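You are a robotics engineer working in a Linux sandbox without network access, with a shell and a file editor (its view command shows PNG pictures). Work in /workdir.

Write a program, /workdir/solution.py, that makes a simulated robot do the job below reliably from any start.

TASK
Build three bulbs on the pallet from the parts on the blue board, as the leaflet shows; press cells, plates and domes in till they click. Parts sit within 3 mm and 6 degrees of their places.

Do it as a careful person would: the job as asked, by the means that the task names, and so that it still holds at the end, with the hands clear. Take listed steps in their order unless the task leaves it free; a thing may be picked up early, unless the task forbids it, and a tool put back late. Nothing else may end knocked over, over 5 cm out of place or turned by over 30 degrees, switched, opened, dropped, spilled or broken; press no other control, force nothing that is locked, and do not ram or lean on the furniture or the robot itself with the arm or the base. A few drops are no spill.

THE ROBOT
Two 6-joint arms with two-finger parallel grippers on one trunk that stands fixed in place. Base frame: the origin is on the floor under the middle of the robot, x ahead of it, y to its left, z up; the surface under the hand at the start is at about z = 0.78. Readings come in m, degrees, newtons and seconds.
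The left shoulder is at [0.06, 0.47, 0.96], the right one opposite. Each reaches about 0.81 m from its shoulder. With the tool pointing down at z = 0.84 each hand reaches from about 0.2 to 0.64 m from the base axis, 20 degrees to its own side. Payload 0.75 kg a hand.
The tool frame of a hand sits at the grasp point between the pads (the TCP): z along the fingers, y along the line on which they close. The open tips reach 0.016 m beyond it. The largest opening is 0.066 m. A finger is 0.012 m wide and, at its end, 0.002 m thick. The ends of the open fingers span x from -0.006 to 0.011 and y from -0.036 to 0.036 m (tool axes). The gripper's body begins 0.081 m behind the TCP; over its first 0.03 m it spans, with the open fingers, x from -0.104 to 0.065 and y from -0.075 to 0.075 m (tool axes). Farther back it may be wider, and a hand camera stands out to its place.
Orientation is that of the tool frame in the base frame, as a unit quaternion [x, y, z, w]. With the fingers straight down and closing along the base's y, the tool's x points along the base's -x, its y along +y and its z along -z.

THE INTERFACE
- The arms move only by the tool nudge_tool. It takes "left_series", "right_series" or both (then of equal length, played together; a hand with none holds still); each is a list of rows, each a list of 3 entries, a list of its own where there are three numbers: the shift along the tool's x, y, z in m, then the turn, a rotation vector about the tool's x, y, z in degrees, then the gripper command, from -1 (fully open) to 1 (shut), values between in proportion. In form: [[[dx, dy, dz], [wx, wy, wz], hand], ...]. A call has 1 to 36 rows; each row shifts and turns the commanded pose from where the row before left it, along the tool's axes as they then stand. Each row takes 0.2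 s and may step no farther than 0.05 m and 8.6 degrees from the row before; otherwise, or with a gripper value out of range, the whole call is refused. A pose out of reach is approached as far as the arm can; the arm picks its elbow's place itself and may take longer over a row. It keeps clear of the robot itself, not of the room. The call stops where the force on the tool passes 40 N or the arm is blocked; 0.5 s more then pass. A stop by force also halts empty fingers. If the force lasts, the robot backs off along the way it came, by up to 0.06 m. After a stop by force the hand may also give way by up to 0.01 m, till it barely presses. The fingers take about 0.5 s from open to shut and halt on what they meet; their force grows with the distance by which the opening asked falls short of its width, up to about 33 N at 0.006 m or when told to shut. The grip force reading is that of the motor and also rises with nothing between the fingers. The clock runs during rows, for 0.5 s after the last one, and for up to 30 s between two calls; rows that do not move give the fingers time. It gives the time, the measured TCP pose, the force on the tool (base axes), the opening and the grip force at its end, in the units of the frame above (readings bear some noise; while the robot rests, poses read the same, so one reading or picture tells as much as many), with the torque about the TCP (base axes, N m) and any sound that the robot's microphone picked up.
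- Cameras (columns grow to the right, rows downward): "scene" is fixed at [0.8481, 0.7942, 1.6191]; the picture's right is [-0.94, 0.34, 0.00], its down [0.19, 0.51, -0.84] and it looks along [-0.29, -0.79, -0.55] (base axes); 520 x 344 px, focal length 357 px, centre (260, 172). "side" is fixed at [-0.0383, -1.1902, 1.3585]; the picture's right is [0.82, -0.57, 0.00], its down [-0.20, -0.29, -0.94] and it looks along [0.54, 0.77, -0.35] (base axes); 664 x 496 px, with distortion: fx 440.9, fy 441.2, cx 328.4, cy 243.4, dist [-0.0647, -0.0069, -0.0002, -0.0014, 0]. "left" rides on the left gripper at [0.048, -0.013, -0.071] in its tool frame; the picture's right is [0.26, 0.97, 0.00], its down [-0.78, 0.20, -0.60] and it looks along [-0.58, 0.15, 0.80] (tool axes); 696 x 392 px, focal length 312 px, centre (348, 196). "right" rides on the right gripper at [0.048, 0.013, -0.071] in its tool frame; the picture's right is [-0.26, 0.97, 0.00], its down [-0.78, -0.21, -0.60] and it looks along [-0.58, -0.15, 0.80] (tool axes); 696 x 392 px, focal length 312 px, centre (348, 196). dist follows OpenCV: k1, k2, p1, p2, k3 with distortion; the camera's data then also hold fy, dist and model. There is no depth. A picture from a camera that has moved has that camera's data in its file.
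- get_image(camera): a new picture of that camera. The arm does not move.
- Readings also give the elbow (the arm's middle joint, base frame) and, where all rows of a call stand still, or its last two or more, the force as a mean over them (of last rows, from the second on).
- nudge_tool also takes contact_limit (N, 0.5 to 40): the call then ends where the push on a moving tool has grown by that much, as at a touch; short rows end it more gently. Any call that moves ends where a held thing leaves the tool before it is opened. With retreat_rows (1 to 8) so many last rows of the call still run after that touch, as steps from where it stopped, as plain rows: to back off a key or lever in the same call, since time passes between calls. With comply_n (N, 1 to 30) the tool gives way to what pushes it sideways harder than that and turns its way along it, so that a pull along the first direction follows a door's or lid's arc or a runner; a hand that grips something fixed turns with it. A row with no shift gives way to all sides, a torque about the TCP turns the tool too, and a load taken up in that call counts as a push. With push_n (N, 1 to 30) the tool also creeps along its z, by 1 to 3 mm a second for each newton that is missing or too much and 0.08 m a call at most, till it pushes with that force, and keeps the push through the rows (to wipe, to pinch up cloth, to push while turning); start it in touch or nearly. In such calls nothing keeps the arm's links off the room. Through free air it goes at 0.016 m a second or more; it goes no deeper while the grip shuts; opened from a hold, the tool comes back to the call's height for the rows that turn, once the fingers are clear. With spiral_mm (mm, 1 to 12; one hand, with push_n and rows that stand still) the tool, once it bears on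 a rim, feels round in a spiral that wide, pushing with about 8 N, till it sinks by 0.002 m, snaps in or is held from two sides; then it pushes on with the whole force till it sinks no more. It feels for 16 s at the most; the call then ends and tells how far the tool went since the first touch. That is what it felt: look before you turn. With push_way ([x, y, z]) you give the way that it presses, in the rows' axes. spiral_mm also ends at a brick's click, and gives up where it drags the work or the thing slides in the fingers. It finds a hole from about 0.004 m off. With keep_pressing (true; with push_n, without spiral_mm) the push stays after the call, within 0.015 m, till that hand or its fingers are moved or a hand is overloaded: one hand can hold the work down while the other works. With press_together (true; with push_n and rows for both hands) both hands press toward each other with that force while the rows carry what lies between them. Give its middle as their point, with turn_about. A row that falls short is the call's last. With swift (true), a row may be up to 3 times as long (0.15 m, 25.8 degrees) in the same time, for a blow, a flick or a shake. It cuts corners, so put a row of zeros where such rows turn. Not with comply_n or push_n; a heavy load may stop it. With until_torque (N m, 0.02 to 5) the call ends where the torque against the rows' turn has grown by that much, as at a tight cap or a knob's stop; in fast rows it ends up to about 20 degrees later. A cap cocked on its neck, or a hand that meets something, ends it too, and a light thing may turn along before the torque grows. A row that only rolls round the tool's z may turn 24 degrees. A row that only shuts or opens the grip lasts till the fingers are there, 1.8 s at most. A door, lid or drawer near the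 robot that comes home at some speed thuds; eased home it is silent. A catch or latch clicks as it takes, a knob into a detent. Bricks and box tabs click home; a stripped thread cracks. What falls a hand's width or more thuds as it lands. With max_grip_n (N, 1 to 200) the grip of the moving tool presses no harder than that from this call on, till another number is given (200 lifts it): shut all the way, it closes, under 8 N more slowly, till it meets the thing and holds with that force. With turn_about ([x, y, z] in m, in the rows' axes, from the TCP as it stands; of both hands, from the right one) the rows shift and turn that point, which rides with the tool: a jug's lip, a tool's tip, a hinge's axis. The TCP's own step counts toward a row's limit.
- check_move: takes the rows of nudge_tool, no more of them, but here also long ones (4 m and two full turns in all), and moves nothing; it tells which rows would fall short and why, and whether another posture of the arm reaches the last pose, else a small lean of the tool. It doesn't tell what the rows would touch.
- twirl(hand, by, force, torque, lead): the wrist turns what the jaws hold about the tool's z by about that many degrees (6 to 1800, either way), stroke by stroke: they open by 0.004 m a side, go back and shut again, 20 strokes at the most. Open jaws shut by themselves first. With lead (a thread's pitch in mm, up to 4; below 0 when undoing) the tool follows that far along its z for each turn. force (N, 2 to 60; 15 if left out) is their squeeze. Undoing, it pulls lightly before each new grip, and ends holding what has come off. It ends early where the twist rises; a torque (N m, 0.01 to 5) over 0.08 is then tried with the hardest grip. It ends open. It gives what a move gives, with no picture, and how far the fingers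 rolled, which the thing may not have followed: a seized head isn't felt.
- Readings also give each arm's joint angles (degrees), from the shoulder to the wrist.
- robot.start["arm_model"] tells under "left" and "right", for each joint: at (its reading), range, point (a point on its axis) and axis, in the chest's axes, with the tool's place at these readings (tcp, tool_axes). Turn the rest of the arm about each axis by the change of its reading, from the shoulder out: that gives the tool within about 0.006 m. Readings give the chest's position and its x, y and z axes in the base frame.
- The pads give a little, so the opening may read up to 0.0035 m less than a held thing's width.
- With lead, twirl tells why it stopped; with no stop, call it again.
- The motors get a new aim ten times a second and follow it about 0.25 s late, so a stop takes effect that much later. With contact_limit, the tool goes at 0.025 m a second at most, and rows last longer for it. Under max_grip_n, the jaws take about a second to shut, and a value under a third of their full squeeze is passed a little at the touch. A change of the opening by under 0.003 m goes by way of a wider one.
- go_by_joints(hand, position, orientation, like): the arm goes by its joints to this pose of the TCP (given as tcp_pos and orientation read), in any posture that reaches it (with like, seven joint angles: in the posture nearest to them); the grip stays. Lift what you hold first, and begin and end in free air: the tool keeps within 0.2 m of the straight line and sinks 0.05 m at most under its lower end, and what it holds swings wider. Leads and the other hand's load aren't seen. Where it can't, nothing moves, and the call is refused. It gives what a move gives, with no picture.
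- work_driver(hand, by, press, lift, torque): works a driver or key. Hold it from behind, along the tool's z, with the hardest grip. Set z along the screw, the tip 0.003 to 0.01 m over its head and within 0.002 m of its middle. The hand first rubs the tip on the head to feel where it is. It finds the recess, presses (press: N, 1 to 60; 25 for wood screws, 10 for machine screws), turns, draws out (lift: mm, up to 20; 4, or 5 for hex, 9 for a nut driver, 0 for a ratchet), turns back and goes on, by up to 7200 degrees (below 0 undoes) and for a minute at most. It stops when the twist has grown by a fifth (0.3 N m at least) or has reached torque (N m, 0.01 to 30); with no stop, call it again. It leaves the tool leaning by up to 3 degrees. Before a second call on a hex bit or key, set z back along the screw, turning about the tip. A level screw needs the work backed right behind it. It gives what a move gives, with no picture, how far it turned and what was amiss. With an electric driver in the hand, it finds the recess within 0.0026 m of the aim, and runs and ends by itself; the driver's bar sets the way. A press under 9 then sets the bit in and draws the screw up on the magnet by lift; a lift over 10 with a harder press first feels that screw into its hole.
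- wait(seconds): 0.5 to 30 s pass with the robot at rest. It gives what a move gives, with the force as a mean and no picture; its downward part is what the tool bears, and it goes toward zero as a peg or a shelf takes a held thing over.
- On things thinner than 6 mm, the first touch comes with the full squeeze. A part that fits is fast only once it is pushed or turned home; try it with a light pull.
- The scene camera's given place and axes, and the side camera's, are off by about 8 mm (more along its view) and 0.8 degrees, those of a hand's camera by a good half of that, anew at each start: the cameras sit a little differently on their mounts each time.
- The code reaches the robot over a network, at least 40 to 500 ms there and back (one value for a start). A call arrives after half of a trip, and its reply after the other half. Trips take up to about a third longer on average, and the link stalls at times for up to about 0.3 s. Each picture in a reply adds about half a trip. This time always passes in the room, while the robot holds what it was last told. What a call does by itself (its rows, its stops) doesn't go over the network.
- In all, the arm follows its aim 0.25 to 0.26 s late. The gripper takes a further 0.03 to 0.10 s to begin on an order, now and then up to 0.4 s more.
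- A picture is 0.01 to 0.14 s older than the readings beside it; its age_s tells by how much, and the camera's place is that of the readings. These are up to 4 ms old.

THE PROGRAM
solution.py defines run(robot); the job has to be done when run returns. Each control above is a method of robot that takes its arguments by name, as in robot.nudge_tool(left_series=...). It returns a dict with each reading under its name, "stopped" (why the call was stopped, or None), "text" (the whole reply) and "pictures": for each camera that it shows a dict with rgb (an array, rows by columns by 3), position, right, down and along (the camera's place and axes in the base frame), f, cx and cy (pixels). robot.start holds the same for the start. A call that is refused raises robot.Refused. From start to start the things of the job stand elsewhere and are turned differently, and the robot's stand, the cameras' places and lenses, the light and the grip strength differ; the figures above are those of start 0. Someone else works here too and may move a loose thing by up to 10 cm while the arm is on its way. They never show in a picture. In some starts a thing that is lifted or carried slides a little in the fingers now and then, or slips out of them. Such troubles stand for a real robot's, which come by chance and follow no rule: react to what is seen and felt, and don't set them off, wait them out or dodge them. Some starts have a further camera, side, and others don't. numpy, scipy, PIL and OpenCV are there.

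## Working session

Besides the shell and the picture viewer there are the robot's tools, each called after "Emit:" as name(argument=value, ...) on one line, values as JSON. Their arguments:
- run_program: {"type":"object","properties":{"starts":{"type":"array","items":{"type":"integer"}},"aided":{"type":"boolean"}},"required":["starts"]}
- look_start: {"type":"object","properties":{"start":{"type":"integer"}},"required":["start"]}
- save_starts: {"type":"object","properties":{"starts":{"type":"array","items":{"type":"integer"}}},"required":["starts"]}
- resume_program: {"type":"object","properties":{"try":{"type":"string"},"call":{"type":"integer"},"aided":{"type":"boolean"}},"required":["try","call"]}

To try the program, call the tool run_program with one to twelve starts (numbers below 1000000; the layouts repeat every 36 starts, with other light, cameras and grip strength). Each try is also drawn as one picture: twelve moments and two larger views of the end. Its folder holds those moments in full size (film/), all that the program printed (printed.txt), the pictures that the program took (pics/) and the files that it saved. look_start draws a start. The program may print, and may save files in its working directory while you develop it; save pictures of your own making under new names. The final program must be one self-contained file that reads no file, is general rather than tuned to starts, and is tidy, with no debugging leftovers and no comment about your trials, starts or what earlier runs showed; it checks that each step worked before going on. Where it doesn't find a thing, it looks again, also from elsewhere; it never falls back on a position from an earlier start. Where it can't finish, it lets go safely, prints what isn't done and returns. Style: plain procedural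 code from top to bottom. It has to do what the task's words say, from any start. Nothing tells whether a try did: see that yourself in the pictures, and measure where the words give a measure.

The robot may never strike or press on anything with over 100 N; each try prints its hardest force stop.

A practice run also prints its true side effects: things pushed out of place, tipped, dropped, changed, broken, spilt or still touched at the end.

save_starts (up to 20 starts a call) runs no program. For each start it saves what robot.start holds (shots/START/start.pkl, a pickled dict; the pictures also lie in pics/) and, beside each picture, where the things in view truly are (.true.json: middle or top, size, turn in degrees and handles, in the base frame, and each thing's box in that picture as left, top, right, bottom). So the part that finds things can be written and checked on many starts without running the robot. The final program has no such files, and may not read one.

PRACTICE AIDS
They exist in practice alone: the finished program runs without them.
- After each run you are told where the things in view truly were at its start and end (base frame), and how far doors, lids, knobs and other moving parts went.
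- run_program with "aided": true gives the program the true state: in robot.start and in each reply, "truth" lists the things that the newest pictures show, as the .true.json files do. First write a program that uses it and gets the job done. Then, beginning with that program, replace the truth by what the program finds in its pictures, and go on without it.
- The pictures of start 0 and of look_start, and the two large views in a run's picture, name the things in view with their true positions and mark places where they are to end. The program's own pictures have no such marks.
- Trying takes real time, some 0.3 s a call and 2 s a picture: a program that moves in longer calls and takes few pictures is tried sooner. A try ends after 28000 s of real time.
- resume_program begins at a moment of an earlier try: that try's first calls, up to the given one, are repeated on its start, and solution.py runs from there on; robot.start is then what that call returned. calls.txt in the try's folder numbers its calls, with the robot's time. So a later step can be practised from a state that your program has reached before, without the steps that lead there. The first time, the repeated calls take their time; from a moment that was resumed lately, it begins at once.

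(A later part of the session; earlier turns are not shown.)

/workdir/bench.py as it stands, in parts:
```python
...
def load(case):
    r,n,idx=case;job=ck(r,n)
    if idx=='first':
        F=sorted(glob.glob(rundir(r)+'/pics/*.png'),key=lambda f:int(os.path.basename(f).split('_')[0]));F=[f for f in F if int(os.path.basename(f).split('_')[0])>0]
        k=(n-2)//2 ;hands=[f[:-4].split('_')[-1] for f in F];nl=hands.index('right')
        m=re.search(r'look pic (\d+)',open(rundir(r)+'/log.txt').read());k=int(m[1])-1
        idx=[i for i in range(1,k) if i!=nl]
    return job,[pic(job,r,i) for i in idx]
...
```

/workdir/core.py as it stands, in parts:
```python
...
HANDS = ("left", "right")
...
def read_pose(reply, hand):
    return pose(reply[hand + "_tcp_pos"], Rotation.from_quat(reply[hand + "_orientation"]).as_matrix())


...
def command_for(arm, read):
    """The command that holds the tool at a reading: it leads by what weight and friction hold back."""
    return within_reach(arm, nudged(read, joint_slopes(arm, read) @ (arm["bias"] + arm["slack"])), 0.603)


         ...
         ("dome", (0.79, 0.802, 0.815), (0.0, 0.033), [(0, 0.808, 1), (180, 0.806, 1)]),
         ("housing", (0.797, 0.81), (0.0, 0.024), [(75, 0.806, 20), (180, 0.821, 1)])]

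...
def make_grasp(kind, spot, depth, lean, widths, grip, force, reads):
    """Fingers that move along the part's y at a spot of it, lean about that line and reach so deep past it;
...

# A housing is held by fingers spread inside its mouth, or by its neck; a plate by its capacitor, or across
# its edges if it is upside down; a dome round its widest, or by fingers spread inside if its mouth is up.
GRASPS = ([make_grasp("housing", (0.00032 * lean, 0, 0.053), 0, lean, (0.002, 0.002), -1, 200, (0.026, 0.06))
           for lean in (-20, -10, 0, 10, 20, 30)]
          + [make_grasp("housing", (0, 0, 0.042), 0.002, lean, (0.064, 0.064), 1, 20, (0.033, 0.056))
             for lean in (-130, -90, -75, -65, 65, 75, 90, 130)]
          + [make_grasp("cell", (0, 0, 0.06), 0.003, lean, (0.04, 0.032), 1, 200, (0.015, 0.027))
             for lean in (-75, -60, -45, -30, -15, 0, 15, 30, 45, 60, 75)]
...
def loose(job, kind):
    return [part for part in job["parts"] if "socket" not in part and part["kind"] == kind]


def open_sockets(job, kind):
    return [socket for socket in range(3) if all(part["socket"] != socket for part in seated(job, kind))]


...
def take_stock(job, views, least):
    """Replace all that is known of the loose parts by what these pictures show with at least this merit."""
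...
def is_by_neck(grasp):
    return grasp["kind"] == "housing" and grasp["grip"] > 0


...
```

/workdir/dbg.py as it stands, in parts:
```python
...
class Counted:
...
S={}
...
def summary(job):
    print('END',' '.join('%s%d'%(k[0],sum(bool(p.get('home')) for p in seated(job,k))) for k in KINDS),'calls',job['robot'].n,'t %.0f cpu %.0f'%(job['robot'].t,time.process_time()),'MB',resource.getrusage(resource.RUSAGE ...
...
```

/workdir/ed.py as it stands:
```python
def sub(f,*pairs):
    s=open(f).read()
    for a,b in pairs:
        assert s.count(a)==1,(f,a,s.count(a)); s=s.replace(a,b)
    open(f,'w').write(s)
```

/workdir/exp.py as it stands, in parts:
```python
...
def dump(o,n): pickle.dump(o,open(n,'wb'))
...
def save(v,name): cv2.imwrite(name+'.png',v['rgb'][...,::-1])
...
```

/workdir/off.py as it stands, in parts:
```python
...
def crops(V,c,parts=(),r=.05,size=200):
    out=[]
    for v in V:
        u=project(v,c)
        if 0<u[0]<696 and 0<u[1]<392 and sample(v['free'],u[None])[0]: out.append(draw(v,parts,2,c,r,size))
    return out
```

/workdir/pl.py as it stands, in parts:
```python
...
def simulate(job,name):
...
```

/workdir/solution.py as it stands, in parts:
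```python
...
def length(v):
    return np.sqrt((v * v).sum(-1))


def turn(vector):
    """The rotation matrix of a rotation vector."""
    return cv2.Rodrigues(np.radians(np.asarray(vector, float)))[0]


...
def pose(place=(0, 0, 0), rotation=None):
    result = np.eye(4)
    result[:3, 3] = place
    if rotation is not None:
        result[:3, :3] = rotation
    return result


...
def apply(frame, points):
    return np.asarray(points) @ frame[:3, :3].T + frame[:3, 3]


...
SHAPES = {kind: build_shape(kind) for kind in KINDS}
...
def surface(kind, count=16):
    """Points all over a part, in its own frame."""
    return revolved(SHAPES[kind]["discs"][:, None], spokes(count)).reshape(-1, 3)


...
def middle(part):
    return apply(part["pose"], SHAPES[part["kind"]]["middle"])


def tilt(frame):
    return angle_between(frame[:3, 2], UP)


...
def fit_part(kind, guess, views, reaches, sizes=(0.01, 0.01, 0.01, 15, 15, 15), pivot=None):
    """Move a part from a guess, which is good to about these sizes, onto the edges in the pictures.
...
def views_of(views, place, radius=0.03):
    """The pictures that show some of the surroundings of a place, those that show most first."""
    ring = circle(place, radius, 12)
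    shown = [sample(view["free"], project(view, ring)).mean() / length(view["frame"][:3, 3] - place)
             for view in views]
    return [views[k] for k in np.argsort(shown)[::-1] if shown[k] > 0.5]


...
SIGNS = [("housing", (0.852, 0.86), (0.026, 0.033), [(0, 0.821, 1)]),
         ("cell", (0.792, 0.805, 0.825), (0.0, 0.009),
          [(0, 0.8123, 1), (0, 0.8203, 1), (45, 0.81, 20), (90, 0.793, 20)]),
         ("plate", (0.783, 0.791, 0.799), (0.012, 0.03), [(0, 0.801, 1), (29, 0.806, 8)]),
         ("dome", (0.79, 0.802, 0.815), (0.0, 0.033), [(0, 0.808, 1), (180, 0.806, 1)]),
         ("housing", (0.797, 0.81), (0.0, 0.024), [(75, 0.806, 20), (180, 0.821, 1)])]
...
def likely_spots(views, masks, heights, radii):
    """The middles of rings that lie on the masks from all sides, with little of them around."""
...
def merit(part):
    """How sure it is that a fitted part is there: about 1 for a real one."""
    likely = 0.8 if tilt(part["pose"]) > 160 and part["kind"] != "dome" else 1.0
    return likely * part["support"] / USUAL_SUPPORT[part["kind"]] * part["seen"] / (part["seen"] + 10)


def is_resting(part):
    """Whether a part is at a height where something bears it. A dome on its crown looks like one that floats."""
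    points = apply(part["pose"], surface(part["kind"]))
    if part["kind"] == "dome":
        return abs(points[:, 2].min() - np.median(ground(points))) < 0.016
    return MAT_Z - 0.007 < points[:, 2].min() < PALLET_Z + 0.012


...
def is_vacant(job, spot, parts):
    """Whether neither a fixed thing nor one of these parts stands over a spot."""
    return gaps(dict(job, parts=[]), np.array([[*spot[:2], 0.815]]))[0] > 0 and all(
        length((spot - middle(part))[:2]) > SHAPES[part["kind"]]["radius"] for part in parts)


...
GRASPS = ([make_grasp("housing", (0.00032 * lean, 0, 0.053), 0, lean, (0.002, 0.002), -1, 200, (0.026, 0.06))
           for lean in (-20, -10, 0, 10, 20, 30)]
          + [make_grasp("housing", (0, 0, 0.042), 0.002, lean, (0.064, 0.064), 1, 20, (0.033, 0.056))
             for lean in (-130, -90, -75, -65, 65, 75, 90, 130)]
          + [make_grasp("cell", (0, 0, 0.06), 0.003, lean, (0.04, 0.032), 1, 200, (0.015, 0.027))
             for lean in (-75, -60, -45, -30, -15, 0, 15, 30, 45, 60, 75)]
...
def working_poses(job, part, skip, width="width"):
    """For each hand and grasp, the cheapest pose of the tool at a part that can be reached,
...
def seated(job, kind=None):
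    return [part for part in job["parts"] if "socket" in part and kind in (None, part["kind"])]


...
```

```bash
cd /workdir && grep -n "HOLDERS = " -A6 solution.py; grep -n "^BOARD_Z\|^MAT_Z\|^PALLET\|^SOCKET\|^BOARD_HALF" solution.py; cat > /tmp/f.py <<'EOF'
import sys; sys.path.insert(0,'/tmp')
from cal import *
import time
job,V=pickle.load(open('/tmp/j280.pkl','rb'))
job['parts']=[p for p in job['parts'] if 'socket' in p or p['kind']!='housing']
c=np.array([.097,.171,.83])
near=views_of(V,c)[:8]
fits=[]
for lean in (120,140,160,180):
  for yaw in range(0,360,45) if lean<180 else [0]:
    g=pose(c,turn([0,0,yaw])@turn([0,lean,0]))@pose(-SHAPES['housing']['middle'])
    fits.append(fit_part('housing',g,near,(9,7,5,3,2,2)))
p=max(fits,key=merit);print(middle(p)*1000,tilt(p['pose']),p['pose'][:3,2]*100,merit(p),p['support'],is_resting(p),apply(p['pose'],surface('housing'))[:,2].min())
print([round(merit(f),2) for f in fits])
masks=[v['masks']['white'] for v in V]
for s in (SIGNS[0],SIGNS[4],("housing",(0.81,0.83),(0,0.024))):
    sp=likely_spots(V,masks,s[1],s[2]);print(len(sp),[(k,(x*1000).round(),is_vacant(job,x,seated(job))) for k,x in enumerate(sp) if length((x-c)[:2])<.05])
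ims=crops(V,middle(p),[p],r=.07,size=230)[:18]; ims+=[0*ims[0]]*(-len(ims)%6)
Image.fromarray(np.vstack([np.hstack(ims[i:i+6]) for i in range(0,len(ims),6)])).save('/workdir/v/b.png')
job['parts'].append(p)
pickle.dump(job,open('/tmp/j280b.pkl','wb'))
for sv in (1,3):
    job['surveys']=sv;print({k:(GRASPS[k[1]]['lean'],round(v[0],1)) for k,v in working_poses(job,p,[p]).items()})
EOF
time python3 /tmp/f.py
```

```text
26:HOLDERS = [(xy, radius, top) for places, radius, top in (
27-    (PEGS, 0.0091, 0.8105), (CELL_RINGS, 0.014, 0.8057), (PLATE_PADS, 0.02, 0.797),
28-    (DOME_PADS, 0.033, 0.795)) for xy in places]
29-
30-# The arm, and a finger in the tool's frame with y counted from half the opening.
31-UPPER_ARM, FOREARM, WRIST_TO_TCP = 0.3058, 0.2999, 0.1999
32-JOINT_STIFFNESS = np.array([43, 265, 227, 10, 37, 10.4])
17:MAT_Z, BOARD_Z = 0.780, 0.788
18:BOARD_HALF = (0.12, 0.38)
19:PALLET_X, PALLET_HALF, PALLET_Z = 0.058, (0.038, 0.135), 0.7996
20:SOCKETS = [np.array([PALLET_X, y, 0.844]) for y in (0.095, 0.0, -0.095)]
21:SOCKET_RADII = (0.0258, 0.0212)
570:PALLET_MARKS = np.vstack([oblong_edge((PALLET_X, 0, PALLET_Z), PALLET_HALF, 1)]
[ 97.3 171.0 830.3] 169.4127531568275 [ -3.7 -18.0 -98.3] 0.819941952320564 0.8052533119683097 True 0.7889101262033473
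[0.11, 0.1, 0.11, 0.12, 0.16, 0.15, 0.11, 0.09, 0.1, 0.12, 0.1, 0.11, 0.16, 0.21, 0.17, 0.14, 0.11, 0.15, 0.12, 0.11, 0.15, 0.82, 0.82, 0.23, 0.82]
32 []
77 [(13, array([ 86.0, 173.0, 797.0]), True)]
65 [(9, array([ 83.0, 170.0, 810.0]), True)]
{}
{}
real	0m6.538s
user	0m4.843s
sys	0m0.419s
```

View /workdir/v/b.png

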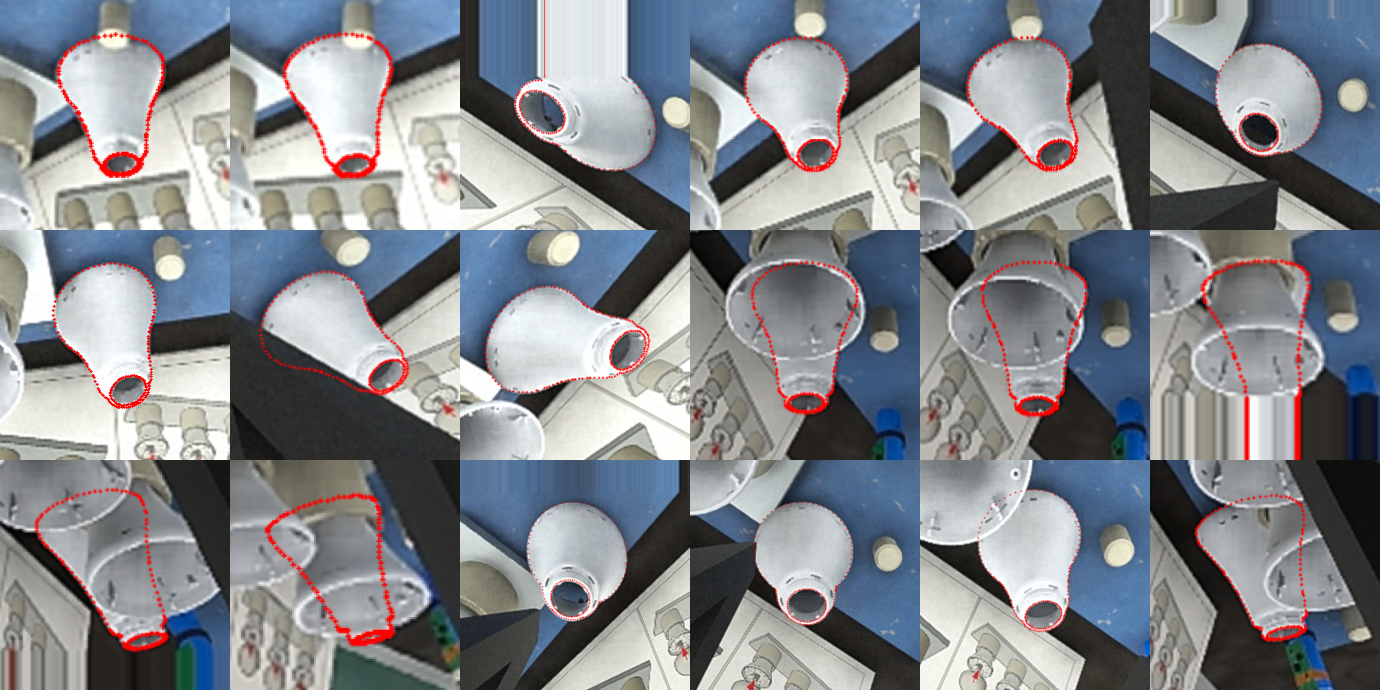

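```bash
cd /workdir && cat v/exp_267.py; cat build.sh; ls src; cat dbg.py | head -80; cat stub.py; sed -n '135,150p' runs/052_start280/calls.txt; grep -n "" runs/052_start280/calls.txt | sed -n '150,195p' | cut -d: -f2 | tr '\n' ';'
```

```text
import sys; sys.path.insert(0,'/workdir')
import dbg,core,pickle
from core import *
def run(robot):
    job=pickle.load(open('/tmp/j267.pkl','rb'));job.update(reply=robot.start,robot=dbg.Counted(robot,476),surveys=0);job['in doubt']=True
    job['parts']=[p for p in job['parts'] if 'socket' in p]
    for h in HANDS:
        job[h].update(held=None,slack=np.zeros(6),grip=-1.0);job[h]['aim']=command_for(job[h],read_pose(robot.start,h))
    dbg.S['job']=job;dbg.S['b0']=np.array([.375,-.25,0]);dbg.S['cap']=800
    core.new_job=lambda r:job;core.set_up=lambda j:True
    try: core.run(robot)
    finally: dbg.summary(job)
#!/bin/sh
cd /workdir; python3 - <<'P'
import glob
open('core.py','w').write('\n\n\n'.join(open(f).read().strip('\n') for f in sorted(glob.glob('src/*.py')))+'\n')
P
1_base.py
2_cam.py
3_parts.py
4_plan.py
5_go.py
6_do.py
7_run.py
"""development harness: logs, checkpoints and truth comparison round core.py"""
import core,pickle,time,sys,os,resource
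from core import *
np.set_printoptions(precision=1,suppress=True,linewidth=170,floatmode='fixed')
NAMES={'white housing':'housing','wired cell':'cell','light plate':'plate','opal dome':'dome'}
LOG=open('log.txt','w')
def log(*a): print(*a,file=LOG,flush=True)
class Counted:
    def __init__(s,robot,n=0): s.r=robot;s.n=n;s.start=robot.start;s.truth=robot.start.get('truth');s.Refused=robot.Refused;s.pics=0;s.t=0
    def __getattr__(s,k):
        f=getattr(s.r,k)
        def g(**a):
            if s.n>=S.get('cap',800): raise SystemError('call cap')
            r=f(**a);s.n+=1;s.t=r.get('t',s.t)
            if k=='get_image': s.truth=r.get('truth');s.pics+=1;jumps(s.truth,r)
            if r.get('stopped') or r.get('heard'): log('      call',s.n,k,{q:v for q,v in a.items() if 'series' not in q and q!='push_way'},'stopped:',r.get('stopped'),'heard:',r.get('heard'))
            if 'out of reach' in r.get('text',''): log('      call',s.n,'REACH',r['text'].split('arm can:')[1].split('\n')[0][:110])
            return r
        return g
S={}
def jumps(T,r):
    seen=S.setdefault('seen',{})
    for t in T or []:
        if 'centre' not in t or 'b0' not in S or not (t['name'] in NAMES or t['name'] in('bulb pallet','blue kit board','bulb leaflet')): continue
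        c=np.array(t['centre'])-S['b0'];L=seen.setdefault(t['name'],[]);job=S.get('job')
        if job and any(job[h]['held'] and np.linalg.norm(tool_pose(job,h)[:3,3]-c)<.075 for h in HANDS): continue
        if not any(np.linalg.norm(c-d)<(.006 if t['name'] in NAMES else .0025) for d in L):
            L.append(c)
            if job and not (t['name'] in NAMES and np.hypot(*(np.array(SOCKETS)-c)[:,:2].T).min()<.003): log('      NEW',t['name'],c*1000,'tilt',t['tilt'],'yaw',t['yaw'])
def truth_of(job,part):
    T=job['robot'].truth
    if not T or 'b0' not in S: return ''
    m=middle(part) if part['kind']!='cell' else apply(part['pose'],UP*.037)
    L=[t for t in T if NAMES.get(t['name'])==part['kind']]
    if not L: return 'no truth'
    t=min(L,key=lambda t:np.linalg.norm(np.array(t['centre'])-S['b0']-m))
    return 'err %s tilt %.1f/%d foot %.0f'%((m-(np.array(t['centre'])-S['b0']))*1000,tilt(part['pose']),t['tilt'],t['foot_top_z'][0]*1000)
def wrap(name):
    def deco(f):
        old=getattr(core,name)
        setattr(core,name,lambda *a,**k:f(old,*a,**k))
    return deco
def checkpoint(job):
    n=job['robot'].n;j={k:v for k,v in job.items() if k not in('reply','robot')};j['reply']={k:v for k,v in job['reply'].items() if k!='pictures'}
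    j['parts']=[dict(p) for p in job['parts']]
    for p in j['parts']:
        ids=[]
        for v in p.get('views',[]):
            if 'file' not in v:
                S['nv']=S.get('nv',0)+1;v['file']=os.path.abspath('view_%d_%d.pkl'%(n,S['nv']))
                pickle.dump({k:x for k,x in v.items() if k not in('masks','white','blue','clear')},open(v['file'],'wb'))
            ids.append(v['file'])
        p['views']=ids
    pickle.dump((j,S.get('b0')),open('ck_%d.pkl'%n,'wb'))
def load_ck(path,views=True):
    job,S['b0']=pickle.load(open(path,'rb'));cache={}
    for p in job['parts']:
        if not views: p['views']=[]
        for f in p['views']:
            if f not in cache: cache[f]=v=pickle.load(open(f,'rb'));add_colours(v,job[v['hand']]['board'])
        p['views']=[cache[f] for f in p['views']]
    if S['b0'] is None: del S['b0']
    return job
@wrap('do_next')
def _(old,job):
    checkpoint(job);log('STEP call',job['robot'].n,'t %.0f'%job['robot'].t,'cpu %.0f'%time.process_time());S['job']=job
    return old(job)
@wrap('take_stock')
def _(old,job,views,least):
    old(job,views,least);S['job']=job
    log('stock',' | '.join('%s %s t%.0f m%.2f'%(p['kind'][0],(middle(p)[:2]*1000).round().astype(int),tilt(p['pose']),merit(p)) for p in job['parts'] if 'socket' not in p))
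    for name,L in S.get('seen',{}).items():
        for c in L if name in NAMES and 'first' not in S else []:
            if not any(p['kind']==NAMES[name] and np.linalg.norm(middle(p)-c)<.012 for p in job['parts']): log('  MISSED',name,c*1000)
    S['first']=1
@wrap('pick_up')
def _(old,job,plan):
    g=plan['grasp'];t=plan['target']
    log('  PLAN',plan['hand'],g['kind'],'w%.0f lean %d h%.0f cost %.1f'%(g['width']*1000,g['lean'],g['spot'][2]*1000,plan['cost']),'from',plan['part']['pose'][:3,3]*1000,'t%.0f'%tilt(plan['part']['pose']),'to',t.get('socket',t['pose'][:3,3]*1000),'t%.0f'%tilt(t['pose']),'wrist',np.array(posture(job[plan['hand']],plan['pick']))*[1000,1,1,1],np.array(posture(job[plan['hand']],plan['put']))*[1000,1,1,1])
    r=old(job,plan);log('  picked',r);return r
import sys; sys.path.insert(0,'/workdir')
import dbg
def run(robot): dbg.run(robot)
135 357.8 s get_image
136 392.6 s nudge_tool
137 393.0 s get_image
138 398.1 s nudge_tool
139 398.5 s get_image
140 401.3 s nudge_tool
141 401.8 s get_image
142 407.0 s nudge_tool
143 411.8 s nudge_tool
144 412.3 s get_image
145 414.9 s nudge_tool
146 415.4 s get_image
147 420.4 s nudge_tool
148 425.6 s nudge_tool
149 426.1 s get_image
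150 431.3 s nudge_tool
150 431.3 s nudge_tool;151 431.8 s get_image;152 435.0 s nudge_tool;153 435.5 s get_image;154 440.3 s nudge_tool;155 440.7 s get_image;156 475.7 s nudge_tool;157 481.5 s nudge_tool;158 481.9 s get_image;159 484.0 s nudge_tool;160 486.2 s nudge_tool;161 487.9 s nudge_tool;162 489.5 s nudge_tool;163 490.8 s nudge_tool;164 497.2 s nudge_tool;165 500.4 s nudge_tool;166 503.3 s nudge_tool;167 503.7 s get_image;168 509.0 s nudge_tool;169 509.4 s get_image;170 512.3 s nudge_tool;171 515.1 s nudge_tool;172 516.8 s nudge_tool;173 519.0 s nudge_tool;174 520.8 s nudge_tool;175 522.3 s nudge_tool;176 524.1 s nudge_tool;177 525.9 s nudge_tool;178 528.0 s nudge_tool;179 530.0 s nudge_tool;180 532.6 s nudge_tool;181 533.0 s get_image;182 535.1 s nudge_tool;183 536.7 s nudge_tool;184 539.2 s nudge_tool;185 542.0 s nudge_tool;186 548.0 s nudge_tool;187 548.5 s get_image;188 552.9 s nudge_tool;189 553.4 s get_image;190 556.4 s nudge_tool;191 556.9 s get_image;192 562.3 s nudge_tool;193 562.7 s get_image;194 568.4 s nudge_tool;195 568.9 s get_image;
```

```bash
cd /workdir && python3 - <<'EOF'
from ed import sub
import glob
def where(t): return [f for f in glob.glob('src/*.py') if t in open(f).read()][0]
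a='''         ("housing", (0.797, 0.81), (0.0, 0.024), [(75, 0.806, 20), (180, 0.821, 1)])]'''
sub(where(a),(a,'''         ("housing", (0.797, 0.81), (0.0, 0.024), [(75, 0.806, 20), (180, 0.821, 1), (170, 0.828, 6)])]'''))
a='''             for lean in (-130, -90, -75, -65, 65, 75, 90, 130)]
'''
sub(where(a),(a,a+'''          + [make_grasp("housing", (0, 0, 0.015), 0.003, lean, (0.05, 0.05), 1, 20, (0.026, 0.038))
             for lean in (-150, -165, 180, 165, 150)]
'''),
('''# A housing is held by fingers spread inside its mouth, or by its neck; a plate by its capacitor, or across
# its edges if it is upside down; a dome round its widest, or by fingers spread inside if its mouth is up.
''','''# A housing is held by fingers spread inside its mouth, by its neck, or by its foot if it is upside down;
# a plate by its capacitor, or across its edges if it is upside down; a dome round its widest,
# or by fingers spread inside if its mouth is up.
'''))
a='''    return grasp["kind"] == "housing" and grasp["grip"] > 0
'''
sub(where(a),(a,'''    return grasp["kind"] == "housing" and grasp["grip"] > 0 and abs(grasp["lean"]) < 140
'''))
EOF
./build.sh; cat > /tmp/g.py <<'EOF'
import sys; sys.path.insert(0,'/tmp')
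from cal import *
import time, pl
job,V=pickle.load(open('/tmp/j280.pkl','rb'))
if sys.argv[1]=='a':
    job['parts']=seated(job)
    t=time.time();take_stock(job,V,0.4);print(time.time()-t)
    for p in loose(job,'housing'): print(middle(p)*1000,tilt(p['pose']),merit(p))
else:
    job=pickle.load(open('/tmp/j280b.pkl','rb'));job['surveys']=1;p=loose(job,'housing')[0]
    print({k:(GRASPS[k[1]]['lean'],round(v[0],1)) for k,v in working_poses(job,p,[p]).items()})
    print(pl.simulate(job,'280'))
EOF
(timeout 200 python3 /tmp/g.py a > /tmp/ga.txt 2>&1 &); time timeout 300 python3 /tmp/g.py b; cat /tmp/ga.txt
```

```text
{('left', 14): (-150, np.float64(3.6)), ('left', 15): (-165, np.float64(3.8)), ('left', 16): (180, np.float64(6.9)), ('left', 17): (165, np.float64(4.5)), ('left', 18): (150, np.float64(4.2))}
280 52s: Hl t169>(-10,324 lying) L-150 c37 | Hln t180>(9,324 lying) L130 c25 | Hln t73>(-10,24) L65 c11 | Hr>2 L20 c1 | Cl>0 L30 c2 | Cl>1 L30 c6 | Cr>2 L15 c1 | Pr>1 L30 c1 | Pr>0 L45 c3 | Pr>2 L15 c0 | Dr>0 L45 c4 | Dr>1 L30 c2 | Dr>2 L15 c1
53.65152406692505
[ 97.3 171.0 830.3] 169.43687524510997 0.8329251753674333
real	0m59.260s
user	0m51.531s
sys	0m1.631s
```

```bash
cd /workdir && python3 - <<'EOF'
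import sys; sys.path.insert(0,'/tmp')
from cal import *
job=pickle.load(open('/tmp/j280b.pkl','rb'))
job['parts']=[p for p in job['parts'] if p.get('socket')==1]
pickle.dump(job,open('/tmp/j280c.pkl','wb'))
EOF
cat > solution.py <<'EOF'
import sys; sys.path.insert(0,'/workdir')
import dbg,core,pickle
from core import *
def run(robot):
    job=pickle.load(open('/tmp/j280c.pkl','rb'));job.update(reply=robot.start,robot=dbg.Counted(robot,96),surveys=0);job['in doubt']=True
    job.update(clicks=0,misses=0,failed=[],pressed=[],stirred=[])
    for h in HANDS:
        job[h].update(held=None,slack=np.zeros(6),grip=-1.0);job[h]['aim']=command_for(job[h],read_pose(robot.start,h))
    dbg.S['job']=job;dbg.S['b0']=np.array([.425,-.05,0]);dbg.S['cap']=420
    core.new_job=lambda r:job;core.set_up=lambda j:True;core.inspect=lambda j:[]
    old=core.do_next
    core.do_next=lambda j: bool(open_sockets(j,'housing')) and old(j)
    try: core.run(robot)
    finally: dbg.summary(job)
EOF
cp solution.py v/exp_280.py
```

```text
(no output)
```

Emit:
resume_program(try="052_start280", call=96, aided=true)

```text
start 280: the program ran to its end; ended at 945 s after 247 calls; force stops 0; side effects: none; picture: runs/053_start280/film.png
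truly, at the start (base frame, m): white housing middle [0.507, 0.181, 0.824], turned 175.0 degrees; white housing middle [0.555, 0.386, 0.816], turned -25.0 degrees; white housing middle [0.369, 0.165, 0.824], turned 25.0 degrees; wired cell middle [0.529, 0.252, 0.825], turned -61.0 degrees; light plate middle [0.383, -0.078, 0.802], turned 166.0 degrees; opal dome middle [0.411, -0.478, 0.8], turned -32.0 degrees; wired cell middle [0.323, 0.288, 0.825], turned 79.0 degrees; light plate middle [0.505, -0.239, 0.805], turned 1.0 degrees; opal dome middle [0.567, -0.384, 0.805], turned 141.0 degrees; wired cell middle [0.389, -0.167, 0.825], turned -53.0 degrees; light plate middle [0.38, -0.291, 0.802], turned -140.0 degrees; opal dome middle [0.37, -0.378, 0.815], turned -90.0 degrees; blue kit board middle [0.425, -0.05, 0.796], turned -90.0 degrees; bulb pallet middle [0.483, -0.05, 0.816], turned -90.0 degrees; bulb leaflet middle [0.667, 0.008, 0.913], turned -92.0 degrees; empty housing middle [0.786, 0.348, 0.812], turned -35.0 degrees
truly, at the end (base frame, m): white housing middle [0.483, -0.05, 0.849], turned 126.0 degrees; white housing middle [0.483, -0.145, 0.849], turned -136.0 degrees; white housing middle [0.482, 0.045, 0.849], turned -6.0 degrees; wired cell middle [0.529, 0.252, 0.825], turned -61.0 degrees; light plate middle [0.384, -0.078, 0.802], turned 166.0 degrees; opal dome middle [0.411, -0.478, 0.8], turned -32.0 degrees; wired cell middle [0.323, 0.288, 0.825], turned 79.0 degrees; light plate middle [0.505, -0.239, 0.805], turned 1.0 degrees; opal dome middle [0.567, -0.384, 0.805], turned 140.0 degrees; wired cell middle [0.389, -0.167, 0.825], turned -53.0 degrees; light plate middle [0.38, -0.291, 0.802], turned -140.0 degrees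; opal dome middle [0.37, -0.378, 0.815], turned -90.0 degrees; battery middle [0.338, -0.68, 0.793], turned -4.0 degrees; driver board middle [0.359, -0.7, 0.786], turned to -0.0 degrees (shut 0.0, open 170.0); driver board middle [0.412, -0.682, 0.786], turned to -0.0 degrees (shut 0.0, open 170.0); battery middle [0.437, -0.704, 0.793], turned 174.0 degrees
truly, parts that move: driver board turns from 0 (shut) to 170 (open) degrees: 0 at the start, 0 to 0 on the way, 0 at the end; green press button slides from 0 (shut) to 5 (open) mm: -0 at the start, -0 to -0 on the way, -0 at the end; press ram slides from 0 (shut) to 105 (open) mm: 0 at the start, 0 to 0 on the way, 0 at the end; driver board turns from 0 (shut) to 170 (open) degrees: -0 at the start, -0 to -0 on the way, -0 at the end; driver board turns from 0 (shut) to 170 (open) degrees: -0 at the start, -0 to -0 on the way, -0 at the end; battery lead turns from 0 (shut) to 110 (open) degrees: -0 at the start, -0 to -0 on the way, 0 at the end
Not done: bulb 1 has no cell clicked in; bulb 2 has no cell clicked in; bulb 3 has no cell clicked in; bulb 1 has no plate clicked in; bulb 2 has no plate clicked in; bulb 3 has no plate clicked in; bulb 1 has no dome clicked in; bulb 2 has no dome clicked in; bulb 3 has no dome clicked in
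END h3 c0 p0 d0 calls 343 t 945 cpu 123 MB 423
```

```bash
cd /workdir; cp core.py solution.py; python3 lint.py; cp core.py v/final_d.py; diff v/final_c.py solution.py; grep -v "^      call\|^stock" runs/053_start280/log.txt | cut -c1-190 | head -70
```

```text
unused [] dups []
move UNDEFINED {'targets', 'pace'}
880c880
<          ("housing", (0.797, 0.81), (0.0, 0.024), [(75, 0.806, 20), (180, 0.821, 1)])]
---
>          ("housing", (0.797, 0.81), (0.0, 0.024), [(75, 0.806, 20), (180, 0.821, 1), (170, 0.828, 6)])]
1155,1156c1155,1157
< # A housing is held by fingers spread inside its mouth, or by its neck; a plate by its capacitor, or across
< # its edges if it is upside down; a dome round its widest, or by fingers spread inside if its mouth is up.
---
> # A housing is held by fingers spread inside its mouth, by its neck, or by its foot if it is upside down;
> # a plate by its capacitor, or across its edges if it is upside down; a dome round its widest,
> # or by fingers spread inside if its mouth is up.
1160a1162,1163
>           + [make_grasp("housing", (0, 0, 0.015), 0.003, lean, (0.05, 0.05), 1, 20, (0.026, 0.038))
>              for lean in (-150, -165, 180, 165, 150)]
1639c1642
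<     return grasp["kind"] == "housing" and grasp["grip"] > 0
---
>     return grasp["kind"] == "housing" and grasp["grip"] > 0 and abs(grasp["lean"]) < 140
STEP call 96 t 0 cpu 1
  SURVEY from pic 1
    arrive l [ 1.3  0.1  3.1  0.3 -0.2 -0.0] bias [-1.5  0.2 -1.1  1.1  0.2 -1.7]
      NEW white housing [ 97.0 171.0 830.0] tilt 169 yaw -6.0
      NEW white housing [-56.0 215.0 824.0] tilt 0 yaw 25.0
      NEW wired cell [104.0 302.0 825.0] tilt 0 yaw -61.0
      NEW light plate [-41.0 -28.0 802.0] tilt 14 yaw 166.0
      NEW opal dome [ -14.0 -428.0  800.0] tilt 0 yaw -32.0
      NEW wired cell [-102.0  338.0  825.0] tilt 0 yaw 79.0
      NEW light plate [  80.0 -189.0  805.0] tilt 19 yaw 1.0
      NEW opal dome [ 142.0 -334.0  805.0] tilt 9 yaw 141.0
      NEW wired cell [ -36.0 -117.0  825.0] tilt 0 yaw -53.0
      NEW light plate [ -45.0 -241.0  802.0] tilt 14 yaw -140.0
      NEW opal dome [ -55.0 -328.0  815.0] tilt 0 yaw -90.0
    arrive l [-2.9  5.6 -1.2 -0.6  0.9  0.2] bias [-0.2  0.2 -0.7  0.7  0.6 -0.4]
    arrive l [ 0.5 -0.8  4.7 -0.1 -0.6 -0.9] bias [-0.2 -0.1 -1.2  0.7  0.7  0.4]
    arrive l [-1.4 -1.4 -5.4  0.2  1.0  0.9] bias [-0.3  0.4 -0.5  0.3  0.3 -0.5]
    arrive l [ 1.6  0.6  1.5 -0.1 -0.6 -0.5] bias [-0.2  0.1 -0.6  0.5  0.0  0.1]
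    arrive l [-1.6  2.1  3.2  0.0  0.1  0.6] bias [-0.0 -0.2 -0.6  0.3  0.5 -0.3]
      NEW bulb leaflet [242.0  58.0 913.0] tilt 0 yaw -92.0
      NEW bulb pallet [ 58.0   0.0 816.0] tilt 0 yaw -90.0
    arrive l [ 0.3 -2.0 -2.0 -0.4  0.6 -0.1] bias [ 0.3  0.1 -0.6 -0.4  0.2  0.0]
      NEW blue kit board [  0.0   0.0 796.0] tilt 0 yaw -90.0
    arrive l [-1.9  1.1  2.7 -0.0 -0.3 -0.4] bias [ 0.1 -0.6 -0.0 -0.2  0.1  0.3]
    arrive l [ 1.0 -1.1 -1.8 -0.1 -0.0  0.1] bias [ 0.1 -0.3 -0.0 -0.2 -0.2  0.3]
    arrive l [-1.7  0.8  2.1 -0.1  0.1  0.3] bias [ 0.1 -0.7  0.3 -0.4 -0.2 -0.1]
    arrive l [ 3.3  1.3  0.0  1.1  0.6 -0.3] bias [-0.6  0.3 -0.5  0.7  0.1 -0.5]
    arrive r [-0.4 -2.2  5.5  0.8 -0.3  0.3] bias [-0.4 -1.3  0.5 -0.3 -0.6 -0.2]
    arrive r [ 0.7  2.1 -4.7 -0.7  0.1  0.1] bias [-0.1 -0.4  0.3 -0.5 -0.6 -0.1]
    arrive r [ 0.8 -0.3  3.3  0.1  0.0 -0.6] bias [-0.4 -0.4 -0.3 -0.3 -0.1  0.4]
    arrive r [-0.6  0.5 -1.8 -0.1 -0.1  0.5] bias [-0.1 -0.5  0.1 -0.5 -0.5  0.1]
    arrive r [-0.1 -1.8  3.2  0.1 -0.3 -0.2] bias [-0.4 -0.9 -0.1 -0.5 -0.3  0.0]
    arrive r [ 1.4  1.3 -3.2  0.1  0.4  0.0] bias [-0.4 -0.3 -0.2 -0.3 -0.4 -0.0]
    arrive r [-1.7  0.0 -1.2 -0.3  0.2  0.4] bias [-0.0 -0.4  0.2 -0.6 -0.3 -0.1]
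    arrive r [ 1.8 -0.6  5.5 -0.0 -0.9 -0.5] bias [-0.1 -0.7 -0.6 -0.5 -0.3  0.3]
    arrive r [-1.7 -0.7 -3.9 -0.1  1.0  0.1] bias [-0.1 -0.4 -0.0 -0.8 -0.2  0.1]
    arrive r [ 2.8  1.7  0.7  0.4 -0.3  0.1] bias [ 0.4 -0.1 -0.2 -0.2 -0.4  0.6]
  pallet [ 0.1 -0.1] yaw 0.01
    onseat housing 1 views 6 merit 0.73 True [ 1.6 -0.3  0.6] tilt 1.0 err [ 1.1 -0.1  0.6] tilt 1.0/0 foot 813
    onseat housing 0 views 6 merit 0.18 False [-1.7 -0.8  7.7] tilt 15.9 
    onseat housing 2 views 6 merit 0.18 False [ 4.2 -4.4 10.7] tilt 16.5 
STEP call 137 t 358 cpu 40
    arrive r [ 1.0 -2.5  1.8 -0.3 -0.4 -0.5] bias [ 0.0 -0.2 -0.5 -0.6 -0.4  0.7]
  PLAN left housing w2 lean 20 h53 cost 1.5 from [-55.5 214.5 788.1] t0 to 0 t0 wrist [380.6  17.6  34.1 -42.8] [542.5  -2.0  54.9   5.7]
    arrive l [ 1.2  4.6  0.6 -0.2  0.4  0.6] bias [ 0.1 -0.1 -0.1 -0.1  0.2  0.2]
    look pic 21 call 140 marks (140, 190) shift [-0.7 -0.1  0.0]
    refit housing True merit 1.00 moved [ 0.2  0.6 -0.0  0.4 -0.3  0.0] foot [-55.3 215.1 788.1] err [0.3 0.1 0.1] tilt 0.6/0 foot 788
    trace 12.3,11.1,-41.6 7.3,2.9,-15.1 0.7,1.3,-5.5 -1.2,0.4,-0.7 -0.8,-0.1,-0.9
    settle True 4 calls miss [-0.6  0.5 -0.9 -0.2  0.0 -0.7] z 842.1
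    grip 36.4
    look pic 22 call 148 marks (88, 91) shift [-0.2 -0.0  0.0]
    hold pic 22 merit 0.92 seen 187 open 36.4 moved [-0.4 -0.1  0.1 -0.3  0.1  0.1] err [ 0.7 -0.2 -0.7] tilt 0.9/1 foot 828
  picked True
    arrive l [ 1.4 -0.3  4.6 -0.5 -0.9  0.4] bias [ 0.0 -0.9  0.2 -0.0 -0.6  0.1]
    look pic 23 call 150 marks (50, 66) shift [0.2 0.1 0.0]
    hold pic 23 merit 0.72 seen 185 open 36.4 moved [ 0.4 -0.0 -0.3 -0.1  0.3  0.0] err [ 0.3 -0.3  1.6] tilt 1.3/1 foot 856
    trace 2.6,0.8,-33.7 0.4,-1.1,-18.5 -0.7,-1.2,-8.8 -0.9,0.2,-1.0
    settle True 3 calls miss [-0.5  0.8 -1.0 -0.3 -0.6 -0.2] z 827.0
    trace -0.9,0.2,-12.0 -1.0,-0.2,-2.5
    settle True 1 calls miss [-0.8  0.6 -2.5 -0.3 -0.6 -0.2] z 817.5
    bear 2.0 miss [ 1.8 -0.1  0.4] F [ 2.7 -0.1  0.6]
  PUT housing aim [0.0 0.0] True foot [-1.2  1.3  1.6] open 36.7
  CLOSE [ 58.1  94.9 848.9] from pic 24
    arrive l [-1.7  2.4 -1.9  0.5  0.5  0.1] bias [-0.0 -1.0  0.7  0.2 -0.1  0.0]
    arrive l [-0.9 -1.3  0.1 -0.5 -0.0  0.2] bias [-0.0 -1.6  1.9 -0.2 -1.0 -0.2]
    arrive l [ 7.2  0.7  6.0  1.1  0.7 -0.3] bias [-1.0  0.3 -0.7  0.9  0.3 -0.8]
    arrive r [ 0.7 -4.0  7.3  0.8 -0.4  0.6] bias [-0.6 -1.6  1.0  0.1 -1.0 -0.5]
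    onseat housing 0 views 3 merit 0.78 True [-0.3  1.0  1.3] tilt 0.5 err [0.7 0.6 1.3] tilt 0.5/0 foot 813
STEP call 164 t 455 cpu 43
    arrive r [ 4.3 -0.6 -0.6 -0.5  1.3 -0.7] bias [-0.2  0.1 -0.2 -0.4 -0.3  0.5]
```

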